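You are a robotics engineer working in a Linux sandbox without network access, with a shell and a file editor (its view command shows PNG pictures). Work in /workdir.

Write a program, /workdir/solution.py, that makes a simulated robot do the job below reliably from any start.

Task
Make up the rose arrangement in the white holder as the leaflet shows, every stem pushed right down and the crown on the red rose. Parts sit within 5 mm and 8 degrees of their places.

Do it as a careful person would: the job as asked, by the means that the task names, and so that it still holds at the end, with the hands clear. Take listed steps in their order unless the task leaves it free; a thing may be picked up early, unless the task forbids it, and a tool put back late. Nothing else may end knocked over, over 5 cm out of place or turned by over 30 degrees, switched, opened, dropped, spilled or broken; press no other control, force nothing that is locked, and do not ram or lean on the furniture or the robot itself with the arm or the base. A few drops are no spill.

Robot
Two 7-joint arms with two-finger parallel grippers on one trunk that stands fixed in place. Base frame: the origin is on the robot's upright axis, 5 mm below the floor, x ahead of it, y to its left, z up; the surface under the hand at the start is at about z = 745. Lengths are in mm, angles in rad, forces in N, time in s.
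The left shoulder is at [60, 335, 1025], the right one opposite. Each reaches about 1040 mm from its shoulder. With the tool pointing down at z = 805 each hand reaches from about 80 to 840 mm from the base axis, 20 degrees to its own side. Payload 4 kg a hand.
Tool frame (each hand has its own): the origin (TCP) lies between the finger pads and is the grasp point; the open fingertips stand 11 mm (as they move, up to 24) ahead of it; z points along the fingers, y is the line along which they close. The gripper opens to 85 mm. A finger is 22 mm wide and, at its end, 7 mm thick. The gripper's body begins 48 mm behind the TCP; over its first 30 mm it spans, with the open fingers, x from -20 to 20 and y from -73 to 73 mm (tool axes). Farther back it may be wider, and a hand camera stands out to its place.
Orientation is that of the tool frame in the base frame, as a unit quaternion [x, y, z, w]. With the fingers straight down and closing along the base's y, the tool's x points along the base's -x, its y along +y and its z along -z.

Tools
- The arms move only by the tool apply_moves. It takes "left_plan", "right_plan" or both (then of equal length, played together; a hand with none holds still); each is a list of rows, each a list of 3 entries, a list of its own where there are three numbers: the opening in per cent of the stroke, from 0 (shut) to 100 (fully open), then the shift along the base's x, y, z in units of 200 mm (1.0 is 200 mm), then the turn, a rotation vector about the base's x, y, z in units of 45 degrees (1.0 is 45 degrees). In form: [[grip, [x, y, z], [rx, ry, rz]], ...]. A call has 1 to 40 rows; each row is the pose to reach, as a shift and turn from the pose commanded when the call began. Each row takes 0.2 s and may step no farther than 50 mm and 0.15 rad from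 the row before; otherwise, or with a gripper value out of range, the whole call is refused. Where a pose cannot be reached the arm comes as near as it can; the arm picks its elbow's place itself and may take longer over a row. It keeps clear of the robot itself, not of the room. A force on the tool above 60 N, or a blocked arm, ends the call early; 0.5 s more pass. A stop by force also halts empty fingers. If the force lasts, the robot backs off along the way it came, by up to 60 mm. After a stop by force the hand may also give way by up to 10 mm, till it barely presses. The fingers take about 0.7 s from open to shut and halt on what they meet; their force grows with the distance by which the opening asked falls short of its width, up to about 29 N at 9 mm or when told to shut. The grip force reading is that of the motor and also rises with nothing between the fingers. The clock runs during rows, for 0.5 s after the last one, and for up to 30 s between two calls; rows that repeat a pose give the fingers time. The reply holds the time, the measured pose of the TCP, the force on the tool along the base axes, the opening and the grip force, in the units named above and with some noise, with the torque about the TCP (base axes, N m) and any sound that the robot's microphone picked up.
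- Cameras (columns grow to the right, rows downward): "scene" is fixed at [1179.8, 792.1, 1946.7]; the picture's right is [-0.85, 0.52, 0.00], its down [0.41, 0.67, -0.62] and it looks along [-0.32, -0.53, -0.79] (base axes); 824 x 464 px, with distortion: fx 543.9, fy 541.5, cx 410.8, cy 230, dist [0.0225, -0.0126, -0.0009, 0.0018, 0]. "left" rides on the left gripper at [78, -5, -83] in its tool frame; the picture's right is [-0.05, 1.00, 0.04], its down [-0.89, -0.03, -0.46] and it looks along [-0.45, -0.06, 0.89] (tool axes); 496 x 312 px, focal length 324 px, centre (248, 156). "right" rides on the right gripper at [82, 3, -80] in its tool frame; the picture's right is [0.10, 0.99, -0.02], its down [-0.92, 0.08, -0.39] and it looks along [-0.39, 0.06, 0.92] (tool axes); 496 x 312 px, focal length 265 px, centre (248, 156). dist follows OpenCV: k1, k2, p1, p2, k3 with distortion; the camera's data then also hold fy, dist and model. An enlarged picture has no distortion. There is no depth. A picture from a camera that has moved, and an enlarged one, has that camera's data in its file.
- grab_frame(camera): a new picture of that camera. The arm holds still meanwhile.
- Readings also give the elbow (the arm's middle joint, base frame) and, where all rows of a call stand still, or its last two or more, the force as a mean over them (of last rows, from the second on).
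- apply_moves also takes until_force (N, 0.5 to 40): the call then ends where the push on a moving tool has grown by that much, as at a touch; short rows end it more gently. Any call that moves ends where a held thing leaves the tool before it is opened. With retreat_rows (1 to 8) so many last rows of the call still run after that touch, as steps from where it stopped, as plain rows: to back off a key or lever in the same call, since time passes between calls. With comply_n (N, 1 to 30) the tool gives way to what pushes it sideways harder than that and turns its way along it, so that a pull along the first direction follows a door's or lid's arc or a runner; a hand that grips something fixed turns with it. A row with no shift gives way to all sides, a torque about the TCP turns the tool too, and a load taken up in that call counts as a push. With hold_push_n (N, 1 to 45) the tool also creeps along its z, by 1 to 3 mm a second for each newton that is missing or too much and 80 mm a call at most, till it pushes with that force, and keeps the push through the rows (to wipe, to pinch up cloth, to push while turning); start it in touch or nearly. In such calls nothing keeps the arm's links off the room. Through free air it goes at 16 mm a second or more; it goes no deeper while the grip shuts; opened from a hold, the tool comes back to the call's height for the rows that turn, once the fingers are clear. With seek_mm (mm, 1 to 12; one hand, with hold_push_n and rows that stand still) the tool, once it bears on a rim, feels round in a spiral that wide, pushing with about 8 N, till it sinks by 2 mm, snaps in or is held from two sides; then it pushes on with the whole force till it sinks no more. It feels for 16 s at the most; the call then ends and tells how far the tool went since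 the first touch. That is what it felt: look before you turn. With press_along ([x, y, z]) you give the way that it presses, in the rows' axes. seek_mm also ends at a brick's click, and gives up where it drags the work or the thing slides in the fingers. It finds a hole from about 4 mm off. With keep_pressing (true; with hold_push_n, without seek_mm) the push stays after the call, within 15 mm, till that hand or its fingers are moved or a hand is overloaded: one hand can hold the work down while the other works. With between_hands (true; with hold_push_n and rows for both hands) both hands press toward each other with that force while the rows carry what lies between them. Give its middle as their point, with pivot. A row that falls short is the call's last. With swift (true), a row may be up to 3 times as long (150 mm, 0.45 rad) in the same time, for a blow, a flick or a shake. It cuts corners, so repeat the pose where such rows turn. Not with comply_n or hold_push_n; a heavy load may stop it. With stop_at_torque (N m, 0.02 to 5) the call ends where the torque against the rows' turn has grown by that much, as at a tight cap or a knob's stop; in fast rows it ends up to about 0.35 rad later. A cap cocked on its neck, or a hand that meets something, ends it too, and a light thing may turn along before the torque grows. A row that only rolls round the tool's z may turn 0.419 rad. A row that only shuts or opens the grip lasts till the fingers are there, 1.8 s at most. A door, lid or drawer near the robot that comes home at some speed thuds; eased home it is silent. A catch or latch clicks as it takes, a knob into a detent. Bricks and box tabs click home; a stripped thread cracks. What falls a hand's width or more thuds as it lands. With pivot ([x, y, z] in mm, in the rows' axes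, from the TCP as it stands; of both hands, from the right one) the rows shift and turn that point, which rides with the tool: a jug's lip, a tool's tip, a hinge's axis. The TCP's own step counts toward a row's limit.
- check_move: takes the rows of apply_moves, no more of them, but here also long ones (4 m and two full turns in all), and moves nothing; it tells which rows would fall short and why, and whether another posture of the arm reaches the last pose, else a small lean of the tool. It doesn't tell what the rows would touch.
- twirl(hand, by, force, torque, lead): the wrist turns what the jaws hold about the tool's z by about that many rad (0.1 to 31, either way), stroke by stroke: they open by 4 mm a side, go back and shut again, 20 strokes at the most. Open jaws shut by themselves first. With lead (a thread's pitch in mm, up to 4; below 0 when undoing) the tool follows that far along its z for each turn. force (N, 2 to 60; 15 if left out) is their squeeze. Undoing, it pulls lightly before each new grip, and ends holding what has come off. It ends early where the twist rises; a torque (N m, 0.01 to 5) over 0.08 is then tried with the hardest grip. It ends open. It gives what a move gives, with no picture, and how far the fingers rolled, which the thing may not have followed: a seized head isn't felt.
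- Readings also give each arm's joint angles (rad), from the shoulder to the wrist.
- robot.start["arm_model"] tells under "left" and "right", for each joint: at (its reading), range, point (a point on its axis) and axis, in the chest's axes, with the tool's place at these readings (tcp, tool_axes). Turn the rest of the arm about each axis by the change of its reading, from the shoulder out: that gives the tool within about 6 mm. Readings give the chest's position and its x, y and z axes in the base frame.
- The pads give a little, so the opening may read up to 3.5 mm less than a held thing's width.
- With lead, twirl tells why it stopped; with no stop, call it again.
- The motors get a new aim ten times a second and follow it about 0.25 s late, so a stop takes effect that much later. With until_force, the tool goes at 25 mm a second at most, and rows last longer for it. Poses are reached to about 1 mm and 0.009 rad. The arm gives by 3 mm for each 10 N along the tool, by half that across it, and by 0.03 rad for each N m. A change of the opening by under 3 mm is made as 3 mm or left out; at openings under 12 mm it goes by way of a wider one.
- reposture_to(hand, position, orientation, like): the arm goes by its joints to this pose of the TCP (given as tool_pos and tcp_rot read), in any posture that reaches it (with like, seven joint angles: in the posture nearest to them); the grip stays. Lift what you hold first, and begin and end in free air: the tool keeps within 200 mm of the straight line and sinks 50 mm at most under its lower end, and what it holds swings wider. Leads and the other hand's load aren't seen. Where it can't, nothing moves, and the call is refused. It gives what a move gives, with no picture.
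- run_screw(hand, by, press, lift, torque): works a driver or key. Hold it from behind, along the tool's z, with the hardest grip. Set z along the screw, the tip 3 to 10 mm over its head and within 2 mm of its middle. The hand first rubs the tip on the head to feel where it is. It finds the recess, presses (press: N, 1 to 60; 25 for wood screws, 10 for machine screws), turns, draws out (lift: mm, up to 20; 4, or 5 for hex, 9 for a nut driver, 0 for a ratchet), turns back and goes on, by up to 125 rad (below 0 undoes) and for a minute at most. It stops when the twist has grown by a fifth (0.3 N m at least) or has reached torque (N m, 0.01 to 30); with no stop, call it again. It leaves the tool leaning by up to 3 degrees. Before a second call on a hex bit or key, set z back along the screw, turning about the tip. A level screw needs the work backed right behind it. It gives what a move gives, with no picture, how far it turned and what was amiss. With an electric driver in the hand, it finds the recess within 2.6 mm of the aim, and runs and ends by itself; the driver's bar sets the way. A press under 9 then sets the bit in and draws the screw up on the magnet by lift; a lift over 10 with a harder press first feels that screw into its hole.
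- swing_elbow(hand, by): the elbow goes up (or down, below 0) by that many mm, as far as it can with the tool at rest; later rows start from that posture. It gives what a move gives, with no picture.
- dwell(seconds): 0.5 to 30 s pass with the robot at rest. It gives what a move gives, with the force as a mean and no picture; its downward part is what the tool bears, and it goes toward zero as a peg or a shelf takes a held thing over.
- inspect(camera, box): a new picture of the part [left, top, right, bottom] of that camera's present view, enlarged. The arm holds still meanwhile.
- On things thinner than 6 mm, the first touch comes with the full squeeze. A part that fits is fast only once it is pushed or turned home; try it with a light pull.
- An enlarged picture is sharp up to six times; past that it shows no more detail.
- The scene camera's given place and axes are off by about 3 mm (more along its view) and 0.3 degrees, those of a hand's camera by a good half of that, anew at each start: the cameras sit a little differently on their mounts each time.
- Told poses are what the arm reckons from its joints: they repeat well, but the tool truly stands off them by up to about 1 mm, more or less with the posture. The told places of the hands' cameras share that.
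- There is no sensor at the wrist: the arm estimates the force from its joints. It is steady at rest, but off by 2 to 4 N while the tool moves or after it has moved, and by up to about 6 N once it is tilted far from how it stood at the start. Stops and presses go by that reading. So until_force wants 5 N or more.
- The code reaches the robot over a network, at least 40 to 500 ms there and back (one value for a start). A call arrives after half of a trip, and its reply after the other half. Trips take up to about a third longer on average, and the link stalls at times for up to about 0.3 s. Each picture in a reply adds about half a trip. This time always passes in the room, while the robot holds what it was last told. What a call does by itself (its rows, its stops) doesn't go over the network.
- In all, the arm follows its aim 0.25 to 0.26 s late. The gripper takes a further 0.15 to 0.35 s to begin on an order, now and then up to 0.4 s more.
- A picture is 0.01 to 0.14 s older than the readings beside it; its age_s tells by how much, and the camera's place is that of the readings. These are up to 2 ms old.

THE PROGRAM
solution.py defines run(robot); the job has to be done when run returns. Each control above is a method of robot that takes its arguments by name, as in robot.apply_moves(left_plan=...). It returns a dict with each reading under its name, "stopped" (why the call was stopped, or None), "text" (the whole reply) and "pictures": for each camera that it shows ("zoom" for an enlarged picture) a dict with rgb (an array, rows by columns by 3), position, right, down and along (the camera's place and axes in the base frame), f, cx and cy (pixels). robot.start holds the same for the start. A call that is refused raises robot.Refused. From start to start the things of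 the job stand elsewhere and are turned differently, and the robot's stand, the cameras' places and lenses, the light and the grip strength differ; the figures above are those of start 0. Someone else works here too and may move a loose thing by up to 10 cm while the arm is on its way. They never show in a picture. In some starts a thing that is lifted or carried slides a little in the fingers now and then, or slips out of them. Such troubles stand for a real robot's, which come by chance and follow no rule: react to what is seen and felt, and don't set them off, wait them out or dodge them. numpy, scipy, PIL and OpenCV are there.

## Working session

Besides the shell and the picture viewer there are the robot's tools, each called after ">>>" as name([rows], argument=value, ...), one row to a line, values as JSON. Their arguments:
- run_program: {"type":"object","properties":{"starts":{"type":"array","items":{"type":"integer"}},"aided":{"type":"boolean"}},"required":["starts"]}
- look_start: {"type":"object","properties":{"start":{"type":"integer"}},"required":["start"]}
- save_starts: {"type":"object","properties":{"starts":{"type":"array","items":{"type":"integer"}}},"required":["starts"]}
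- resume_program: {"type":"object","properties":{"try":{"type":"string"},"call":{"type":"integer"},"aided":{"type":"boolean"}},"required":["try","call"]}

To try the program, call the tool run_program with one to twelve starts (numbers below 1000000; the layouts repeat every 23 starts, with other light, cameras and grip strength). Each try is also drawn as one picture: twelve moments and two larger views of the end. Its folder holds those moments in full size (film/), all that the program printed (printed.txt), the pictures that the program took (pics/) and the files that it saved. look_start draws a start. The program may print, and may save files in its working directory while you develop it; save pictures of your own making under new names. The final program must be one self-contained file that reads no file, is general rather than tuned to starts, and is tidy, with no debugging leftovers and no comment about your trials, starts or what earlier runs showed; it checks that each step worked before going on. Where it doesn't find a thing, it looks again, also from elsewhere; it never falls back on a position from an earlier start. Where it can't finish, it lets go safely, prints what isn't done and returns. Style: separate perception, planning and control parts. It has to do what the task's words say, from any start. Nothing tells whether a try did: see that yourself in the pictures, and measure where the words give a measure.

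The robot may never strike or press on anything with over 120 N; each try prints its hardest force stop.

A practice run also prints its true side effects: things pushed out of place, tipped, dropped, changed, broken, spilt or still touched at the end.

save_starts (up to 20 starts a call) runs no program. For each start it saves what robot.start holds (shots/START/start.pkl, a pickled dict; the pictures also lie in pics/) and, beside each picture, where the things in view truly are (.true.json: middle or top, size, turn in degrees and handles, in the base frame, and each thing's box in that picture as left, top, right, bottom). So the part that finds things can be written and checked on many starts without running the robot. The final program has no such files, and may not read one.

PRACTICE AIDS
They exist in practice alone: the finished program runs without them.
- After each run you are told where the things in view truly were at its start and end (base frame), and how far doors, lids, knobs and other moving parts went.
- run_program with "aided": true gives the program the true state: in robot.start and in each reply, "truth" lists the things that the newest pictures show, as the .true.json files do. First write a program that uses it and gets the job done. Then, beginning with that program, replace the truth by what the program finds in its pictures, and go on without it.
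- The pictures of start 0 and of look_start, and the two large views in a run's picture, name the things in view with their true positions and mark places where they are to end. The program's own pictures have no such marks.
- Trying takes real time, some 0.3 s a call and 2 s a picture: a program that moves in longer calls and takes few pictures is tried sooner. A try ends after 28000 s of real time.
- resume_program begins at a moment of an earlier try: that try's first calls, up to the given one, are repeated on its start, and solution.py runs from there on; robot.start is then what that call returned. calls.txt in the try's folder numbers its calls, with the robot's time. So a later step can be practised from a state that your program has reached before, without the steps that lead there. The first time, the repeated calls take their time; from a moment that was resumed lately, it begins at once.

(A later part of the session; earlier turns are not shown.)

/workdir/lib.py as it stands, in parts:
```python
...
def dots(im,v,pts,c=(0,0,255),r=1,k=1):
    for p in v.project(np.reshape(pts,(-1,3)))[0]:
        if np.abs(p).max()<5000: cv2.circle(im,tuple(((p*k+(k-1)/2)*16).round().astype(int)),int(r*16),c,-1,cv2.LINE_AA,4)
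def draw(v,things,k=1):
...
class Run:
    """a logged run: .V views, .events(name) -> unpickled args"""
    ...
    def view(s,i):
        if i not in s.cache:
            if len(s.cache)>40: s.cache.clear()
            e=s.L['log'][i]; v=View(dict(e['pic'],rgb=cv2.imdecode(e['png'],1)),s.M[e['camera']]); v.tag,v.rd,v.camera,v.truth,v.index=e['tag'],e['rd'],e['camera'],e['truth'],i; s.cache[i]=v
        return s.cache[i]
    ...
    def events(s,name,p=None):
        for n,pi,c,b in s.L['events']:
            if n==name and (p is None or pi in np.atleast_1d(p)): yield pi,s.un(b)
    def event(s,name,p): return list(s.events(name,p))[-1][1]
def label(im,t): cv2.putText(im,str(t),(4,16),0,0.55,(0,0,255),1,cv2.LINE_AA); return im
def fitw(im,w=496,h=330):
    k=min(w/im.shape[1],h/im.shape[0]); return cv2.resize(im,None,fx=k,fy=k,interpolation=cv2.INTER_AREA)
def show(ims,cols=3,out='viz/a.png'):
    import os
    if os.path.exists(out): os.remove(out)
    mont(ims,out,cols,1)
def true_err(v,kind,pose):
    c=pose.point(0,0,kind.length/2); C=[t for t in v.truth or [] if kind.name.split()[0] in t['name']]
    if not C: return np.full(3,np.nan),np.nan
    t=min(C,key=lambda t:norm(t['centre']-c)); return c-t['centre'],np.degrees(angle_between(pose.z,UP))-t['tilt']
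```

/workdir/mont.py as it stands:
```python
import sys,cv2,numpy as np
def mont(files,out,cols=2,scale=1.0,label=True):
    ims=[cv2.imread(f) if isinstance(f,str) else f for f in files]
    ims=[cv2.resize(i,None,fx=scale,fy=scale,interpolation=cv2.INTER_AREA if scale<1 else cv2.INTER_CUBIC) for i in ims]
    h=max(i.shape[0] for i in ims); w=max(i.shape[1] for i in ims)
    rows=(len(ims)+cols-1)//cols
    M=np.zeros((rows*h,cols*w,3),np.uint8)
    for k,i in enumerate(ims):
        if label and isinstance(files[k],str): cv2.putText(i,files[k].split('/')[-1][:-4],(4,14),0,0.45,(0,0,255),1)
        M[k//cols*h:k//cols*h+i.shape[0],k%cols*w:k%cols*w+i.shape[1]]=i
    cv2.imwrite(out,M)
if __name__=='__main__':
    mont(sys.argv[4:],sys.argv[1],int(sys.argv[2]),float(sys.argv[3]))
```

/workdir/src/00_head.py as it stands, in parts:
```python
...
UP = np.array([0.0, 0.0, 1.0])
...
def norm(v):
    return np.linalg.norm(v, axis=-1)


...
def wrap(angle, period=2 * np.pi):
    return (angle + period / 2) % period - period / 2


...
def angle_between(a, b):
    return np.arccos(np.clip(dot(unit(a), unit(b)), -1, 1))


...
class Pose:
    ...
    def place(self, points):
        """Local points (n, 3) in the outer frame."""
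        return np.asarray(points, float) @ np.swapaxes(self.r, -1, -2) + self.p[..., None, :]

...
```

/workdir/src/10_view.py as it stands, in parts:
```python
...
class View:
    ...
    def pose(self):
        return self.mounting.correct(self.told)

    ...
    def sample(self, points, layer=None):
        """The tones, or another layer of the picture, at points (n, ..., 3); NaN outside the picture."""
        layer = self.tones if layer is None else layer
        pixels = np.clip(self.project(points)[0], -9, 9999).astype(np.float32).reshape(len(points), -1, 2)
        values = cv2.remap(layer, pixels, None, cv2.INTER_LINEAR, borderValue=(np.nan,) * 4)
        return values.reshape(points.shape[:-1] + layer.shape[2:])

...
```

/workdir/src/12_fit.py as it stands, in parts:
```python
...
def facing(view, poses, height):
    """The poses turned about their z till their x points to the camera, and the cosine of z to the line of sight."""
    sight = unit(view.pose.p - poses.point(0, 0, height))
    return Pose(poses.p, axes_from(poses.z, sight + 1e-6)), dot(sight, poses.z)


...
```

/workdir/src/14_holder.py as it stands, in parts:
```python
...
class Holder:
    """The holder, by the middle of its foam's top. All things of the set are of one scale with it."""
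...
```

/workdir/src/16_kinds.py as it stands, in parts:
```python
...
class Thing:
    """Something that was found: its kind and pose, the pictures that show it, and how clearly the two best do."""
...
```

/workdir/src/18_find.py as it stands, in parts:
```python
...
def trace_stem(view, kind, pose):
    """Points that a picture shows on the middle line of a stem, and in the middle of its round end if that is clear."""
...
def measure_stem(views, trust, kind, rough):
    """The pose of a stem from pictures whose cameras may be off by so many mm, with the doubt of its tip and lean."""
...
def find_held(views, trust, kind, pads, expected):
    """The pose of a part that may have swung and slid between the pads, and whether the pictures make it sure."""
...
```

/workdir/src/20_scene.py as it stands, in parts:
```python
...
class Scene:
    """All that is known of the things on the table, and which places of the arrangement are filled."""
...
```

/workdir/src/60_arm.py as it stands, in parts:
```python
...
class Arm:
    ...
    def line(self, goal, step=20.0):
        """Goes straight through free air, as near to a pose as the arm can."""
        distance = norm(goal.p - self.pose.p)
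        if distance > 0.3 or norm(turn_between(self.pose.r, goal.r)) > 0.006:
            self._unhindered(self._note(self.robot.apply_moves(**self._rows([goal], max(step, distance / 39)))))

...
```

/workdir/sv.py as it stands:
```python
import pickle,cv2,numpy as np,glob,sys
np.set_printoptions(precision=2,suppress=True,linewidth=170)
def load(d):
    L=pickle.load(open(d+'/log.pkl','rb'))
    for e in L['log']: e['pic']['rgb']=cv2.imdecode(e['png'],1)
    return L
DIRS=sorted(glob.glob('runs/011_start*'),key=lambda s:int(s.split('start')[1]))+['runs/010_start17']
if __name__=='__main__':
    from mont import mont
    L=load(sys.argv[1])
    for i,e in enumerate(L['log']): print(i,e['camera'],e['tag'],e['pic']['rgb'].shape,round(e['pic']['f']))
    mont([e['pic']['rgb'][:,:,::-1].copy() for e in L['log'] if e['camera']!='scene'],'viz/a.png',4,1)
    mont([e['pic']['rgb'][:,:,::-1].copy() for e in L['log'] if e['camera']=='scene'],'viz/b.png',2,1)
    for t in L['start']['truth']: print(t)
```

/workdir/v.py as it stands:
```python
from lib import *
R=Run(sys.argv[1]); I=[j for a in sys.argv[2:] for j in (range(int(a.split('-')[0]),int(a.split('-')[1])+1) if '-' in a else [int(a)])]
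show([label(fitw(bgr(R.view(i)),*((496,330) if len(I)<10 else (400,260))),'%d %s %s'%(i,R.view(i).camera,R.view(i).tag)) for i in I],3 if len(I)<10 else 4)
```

View /workdir/viz/a.png

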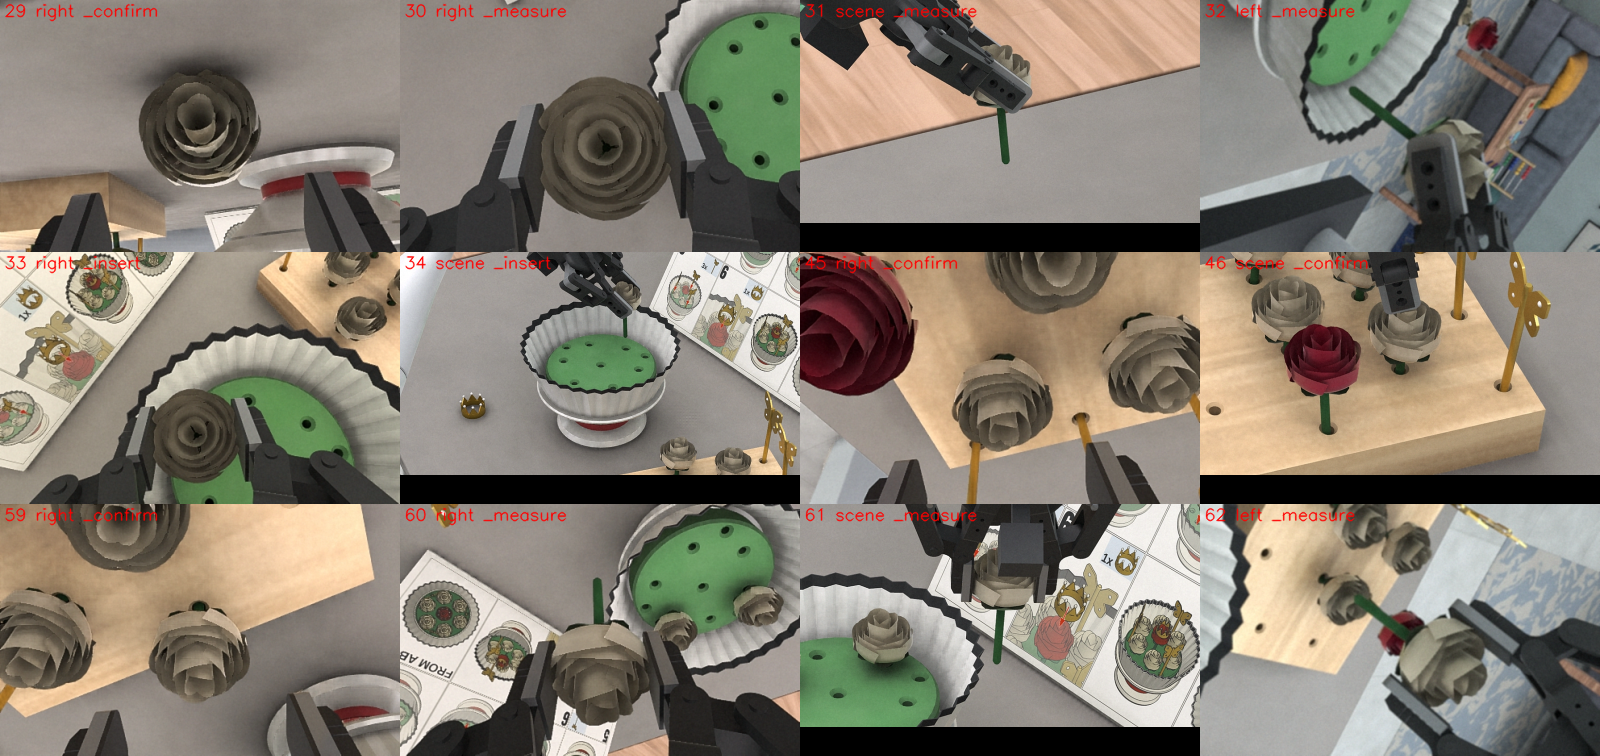

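```bash
cd /workdir && cat > t.py <<'E'
from lib import *
def cast(v):
    logs = np.log(cv2.GaussianBlur(v.rgb.astype(np.float32), (0, 0), 0.7) + 12)
    light, r, y = logs[..., 1], logs[..., 0] - logs[..., 1], logs[..., 1] - logs[..., 2]; c=np.zeros(2)
    for limit in (0.3, 0.12):
        grey = (np.hypot(r-c[0], y-c[1]) < limit) & (light > 4) & (v.rgb.max(axis=2) < 248)
        if grey.mean() > 0.02: c=np.array([np.median(r[grey]),np.median(y[grey])])
    return c
for d in ('012_5','012_2','012_18','012_20'):
    R=Run(d); D={}; f0={}
    for i in range(80):
        v=R.view(i); f0.setdefault(v.camera,v.f); D.setdefault((v.camera,abs(v.f-f0[v.camera])>1),[]).append(cast(v)*100)
    for k in sorted(D): a=np.array(D[k]); print(d,k,len(a),'first',a[0].round(),'med',np.median(a,0).round(),'min',a.min(0).round(),'max',a.max(0).round())
E
python3 t.py
cat > t_held.py <<'E'
from lib import *
ims=[]
for a in sys.argv[1:]:
    d,*P=a.split(':'); R=Run(d)
    for p,(V,tr,k,pads,ex) in R.events('find_held',[int(x) for x in P] or None):
        t=time.time(); pose,sure=find_held(V,tr,k,pads,ex); e,dt=true_err(V[0],k,pose)
        s=''
        if k.stem:
            m=measure_stem(V,tr,k,pose); T=[trace_stem(v,k,pose) for v in V]; s='%.1f/%.1f '%(m[1],np.degrees(m[2]))+str([(len(a),len(b)) for a,b in T])
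        print(d,p,k.name,len(V),sure,s,'err',e.round(1),'%.1f'%dt,'swung %.1f'%np.degrees(angle_between(pose.z,ex.z)),'%.1fs'%(time.time()-t))
        if P:
            for j,v in enumerate(V):
                im=draw(v,[Thing(k,pose)])
                if k.stem: dots(im,v,T[j][0],(0,255,255)); dots(im,v,T[j][1],(255,255,255),2)
                ims.append(label(fitw(im),v.index))
if ims: show(ims)
E
python3 t_held.py 012_5:33:63 012_2:100
```

```text
012_5 ('left', False) 20 first [ 3. -2.] med [ 3. -2.] min [ 2. -2.] max [ 3. -2.]
012_5 ('left', True) 8 first [-0.  2.] med [-1.  1.] min [-4. -1.] max [-0.  2.]
012_5 ('right', False) 12 first [4. 8.] med [4. 9.] min [3. 8.] max [5. 9.]
012_5 ('right', True) 18 first [5. 4.] med [5. 4.] min [3. 3.] max [16. 21.]
012_5 ('scene', False) 4 first [-1. -1.] med [-1. -1.] min [-1. -2.] max [-1. -1.]
012_5 ('scene', True) 18 first [3. 3.] med [3. 2.] min [1. 2.] max [15. 22.]
012_2 ('left', False) 18 first [-4. -1.] med [-5. -1.] min [-11.  -6.] max [-3. -1.]
012_2 ('left', True) 24 first [-5.  3.] med [-5.  3.] min [-9.  2.] max [-3.  4.]
012_2 ('right', False) 3 first [4. 9.] med [4. 9.] min [3. 9.] max [4. 9.]
012_2 ('right', True) 8 first [-3.  5.] med [-4.  5.] min [-7.  2.] max [-3.  5.]
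012_2 ('scene', False) 1 first [-6.  3.] med [-6.  3.] min [-6.  3.] max [-6.  3.]
012_2 ('scene', True) 26 first [-2.  5.] med [-2.  5.] min [-6.  3.] max [-1.  5.]
012_18 ('left', False) 6 first [19. 11.] med [21. 12.] min [19. 11.] max [21. 13.]
012_18 ('left', True) 7 first [20. 16.] med [19. 16.] min [17. 10.] max [20. 16.]
012_18 ('right', False) 22 first [0. 3.] med [0. 1.] min [-2.  0.] max [1. 4.]
012_18 ('right', True) 20 first [-0.  4.] med [-0.  3.] min [-3.  0.] max [16. 23.]
012_18 ('scene', False) 1 first [8. 6.] med [8. 6.] min [8. 6.] max [8. 6.]
012_18 ('scene', True) 24 first [11. 11.] med [11. 10.] min [7. 6.] max [11. 11.]
012_20 ('left', False) 19 first [ 3. -2.] med [ 4. -1.] min [ 1. -2.] max [ 4. -1.]
012_20 ('left', True) 22 first [0. 9.] med [-0.  9.] min [-2.  8.] max [ 8. 27.]
012_20 ('right', False) 7 first [-8. -1.] med [-9. -1.] min [-10.  -2.] max [-8. -1.]
012_20 ('right', True) 7 first [-1.  8.] med [-1.  8.] min [-4.  7.] max [-1.  9.]
012_20 ('scene', False) 3 first [-2.  7.] med [-2.  7.] min [-2.  7.] max [-1.  7.]
012_20 ('scene', True) 22 first [1. 9.] med [1. 8.] min [-1.  7.] max [1. 9.]
012_5 33 cream rose 3 False 1.5/11.1 [(0, 0), (19, 1), (18, 1)] err [ 0.6  2.2 -0.8] 3.0 swung 4.6 0.3s
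012_5 63 cream rose 3 False 0.7/2.0 [(17, 1), (19, 1), (17, 1)] err [-0.   0.1  0.4] -0.3 swung 1.3 0.3s
012_2 100 butterfly 3 False 0.7/3.0 [(44, 1), (41, 1), (44, 1)] err [-0.3  0.6  1.7] -0.2 swung 0.5 0.2s
```

View /workdir/viz/a.png

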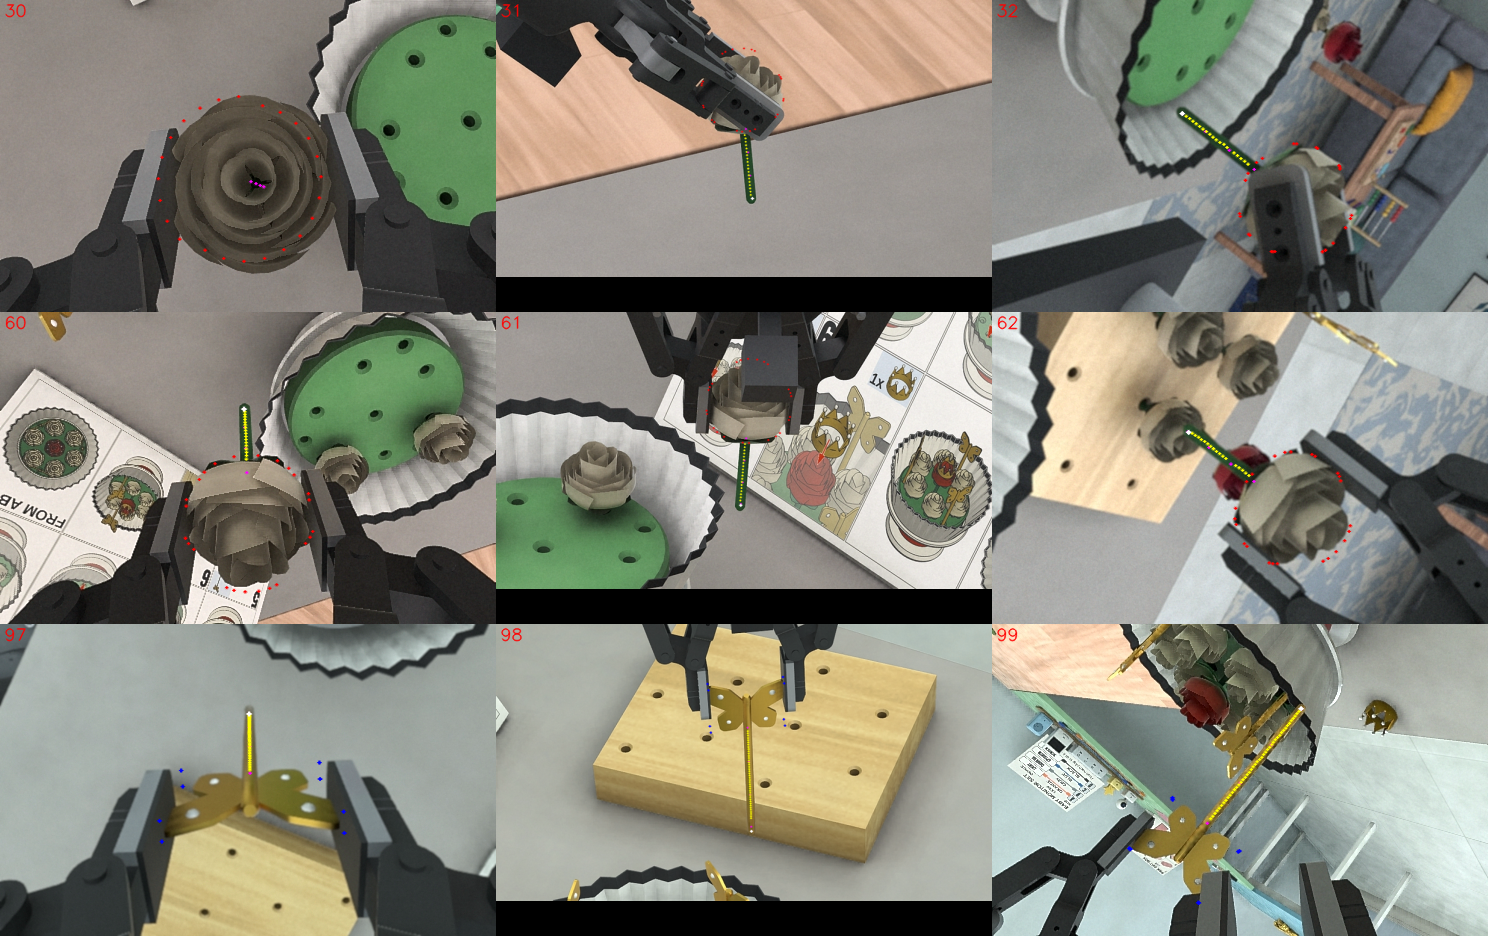

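```bash
cd /workdir && cat >> lib.py <<'E'
def judge(T):
    """offsets of true middles from the true places"""
    g=lambda n:[t for t in T if n in t['name']]
    if not g('holder'): return 'no holder'
    ho=g('holder')[0]; H=Holder(np.array([*ho['centre'][:2],ho['foot_top_z'][1]],float)); H.scale=s=ho['size'][0]/180; H.yaw=np.radians(ho['yaw']); S=Scene(H); out=[]
    for n,k in (('frill',S.frill),('cream',S.cream),('red stem',S.red),('butterfly',S.butterfly),('crown',S.crown)):
        for t in g(n):
            if norm((t['centre']-H.top)[:2])>110: continue
            P=[H.holes[p]-H.DEPTH*s*UP if k.stem else S.foot+71*s*UP if p=='frill' else H.top+(113.7-43.3-14)*s*UP for p in S.steps[k]]
            E=[t['centre']-p-k.length/2*UP for p in P]; j=np.argmin(norm(E))
            out.append('%s%.1f/%d'%(n[:3],norm(E[j]),t['tilt'])+('y%d'%round(np.degrees(wrap(np.radians(t['yaw'])-H.yaw-H.ANGLES[S.steps[k][j]]-np.pi/2,np.pi))) if k is S.butterfly else ''))
    return ' '.join(out)
E
python3 - <<'E'
from lib import *
for d,I in (('012_2',(49,71,79,87,95,103,108,110)),('012_18',(80,)),('012_20',(66,70))):
    R=Run(d)
    for i in I: print(d,i,judge(R.view(i).truth))
R=Run('012_2')
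V,tr,k,pads,ex=R.event('find_held',84); pose=find_held(V,tr,k,pads,ex)[0]
for nm,(V,tr,k,pads,ex) in (('but',R.event('find_held',84)),('rose',R.event('find_held',76))):
  pose=find_held(V,tr,k,pads,ex)[0]
  for v in V:
    t=facing(v,pose,0)[0]; line=pose.place(np.outer(np.arange(5,40,2.),UP)); o=np.arange(-5,5.1,.5)
    print(nm,(np.median(v.sample(line[:,None]+o[:,None]*t.y)[...,k.tone],0)*100).astype(int))
E
python3 v.py 012_2 80 81 86 88 96 105 106 108 109 110 82 83
```

```text
012_2 49 fri2.3/0 cre0.8/0 cre1.0/0 cre1.8/2
012_2 71 fri2.3/0 cre0.8/0 cre0.6/0 cre0.6/0 cre1.0/1 cre2.0/3 cre1.8/2
012_2 79 fri2.3/0 cre0.8/0 cre0.6/0 cre0.6/0 cre0.6/0 cre2.0/3 cre1.8/2 red2.2/1
012_2 87 fri2.3/0 cre0.8/0 cre1.0/0 cre0.6/0 cre0.6/0 cre2.0/3 cre1.8/2 red2.2/1 but4.8/3y-3
012_2 95 fri2.3/0 cre0.8/0 cre1.0/0 cre0.6/0 cre0.6/0 cre2.0/3 cre1.8/2 red2.2/1 but4.8/3y-3 but1.2/1y4
012_2 103 fri2.3/0 cre0.8/0 cre1.0/0 cre0.6/0 cre0.6/0 cre2.0/3 cre1.8/2 red2.2/1 but4.0/2y0 but4.8/3y-3 but2.2/1y4
012_2 108 fri2.3/0 cre0.8/0 cre1.0/0 cre0.6/0 cre0.6/0 cre2.0/3 cre1.8/2 red2.2/1 but4.0/2y0 but4.8/3y-3 but2.2/1y4 cro33.7/1
012_2 110 fri2.3/0 cre0.8/0 cre1.0/0 cre0.6/0 cre0.6/0 cre2.0/3 cre1.8/2 red2.2/4 but4.0/2y0 but4.8/3y-3 but2.0/0y4 cro8.1/4
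012_18 80 fri2.0/0 cre1.5/0 cre1.0/1 cre1.1/4 cre1.5/3 cre1.1/0
012_20 66 fri2.0/0 cre1.8/2 cre2.1/1 cre1.3/2 cre1.3/0 cre1.0/0
012_20 70 fri2.0/0 cre1.8/2 cre2.1/1 cre1.3/2 cre1.3/0 cre1.0/0
but [ 2  3  5  8 15 25 39 55 72 85 88 84 73 57 39 24 13  7  4  3  3]
but [53 53 53 52 48 47 57 73 85 91 94 96 95 89 78 63 51 49 52 53 54]
rose [ 0  0  0  0  4 11 26 43 54 58 59 58 53 44 28 12  4  0  0  0  0]
rose [ 0  0  0  0  3 18 49 60 62 63 63 63 63 63 61 48 17  2  0  0  0]
rose [ 0  0  0  0  4 17 40 56 60 60 60 60 59 56 45 19  3  0  0  0  0]
```

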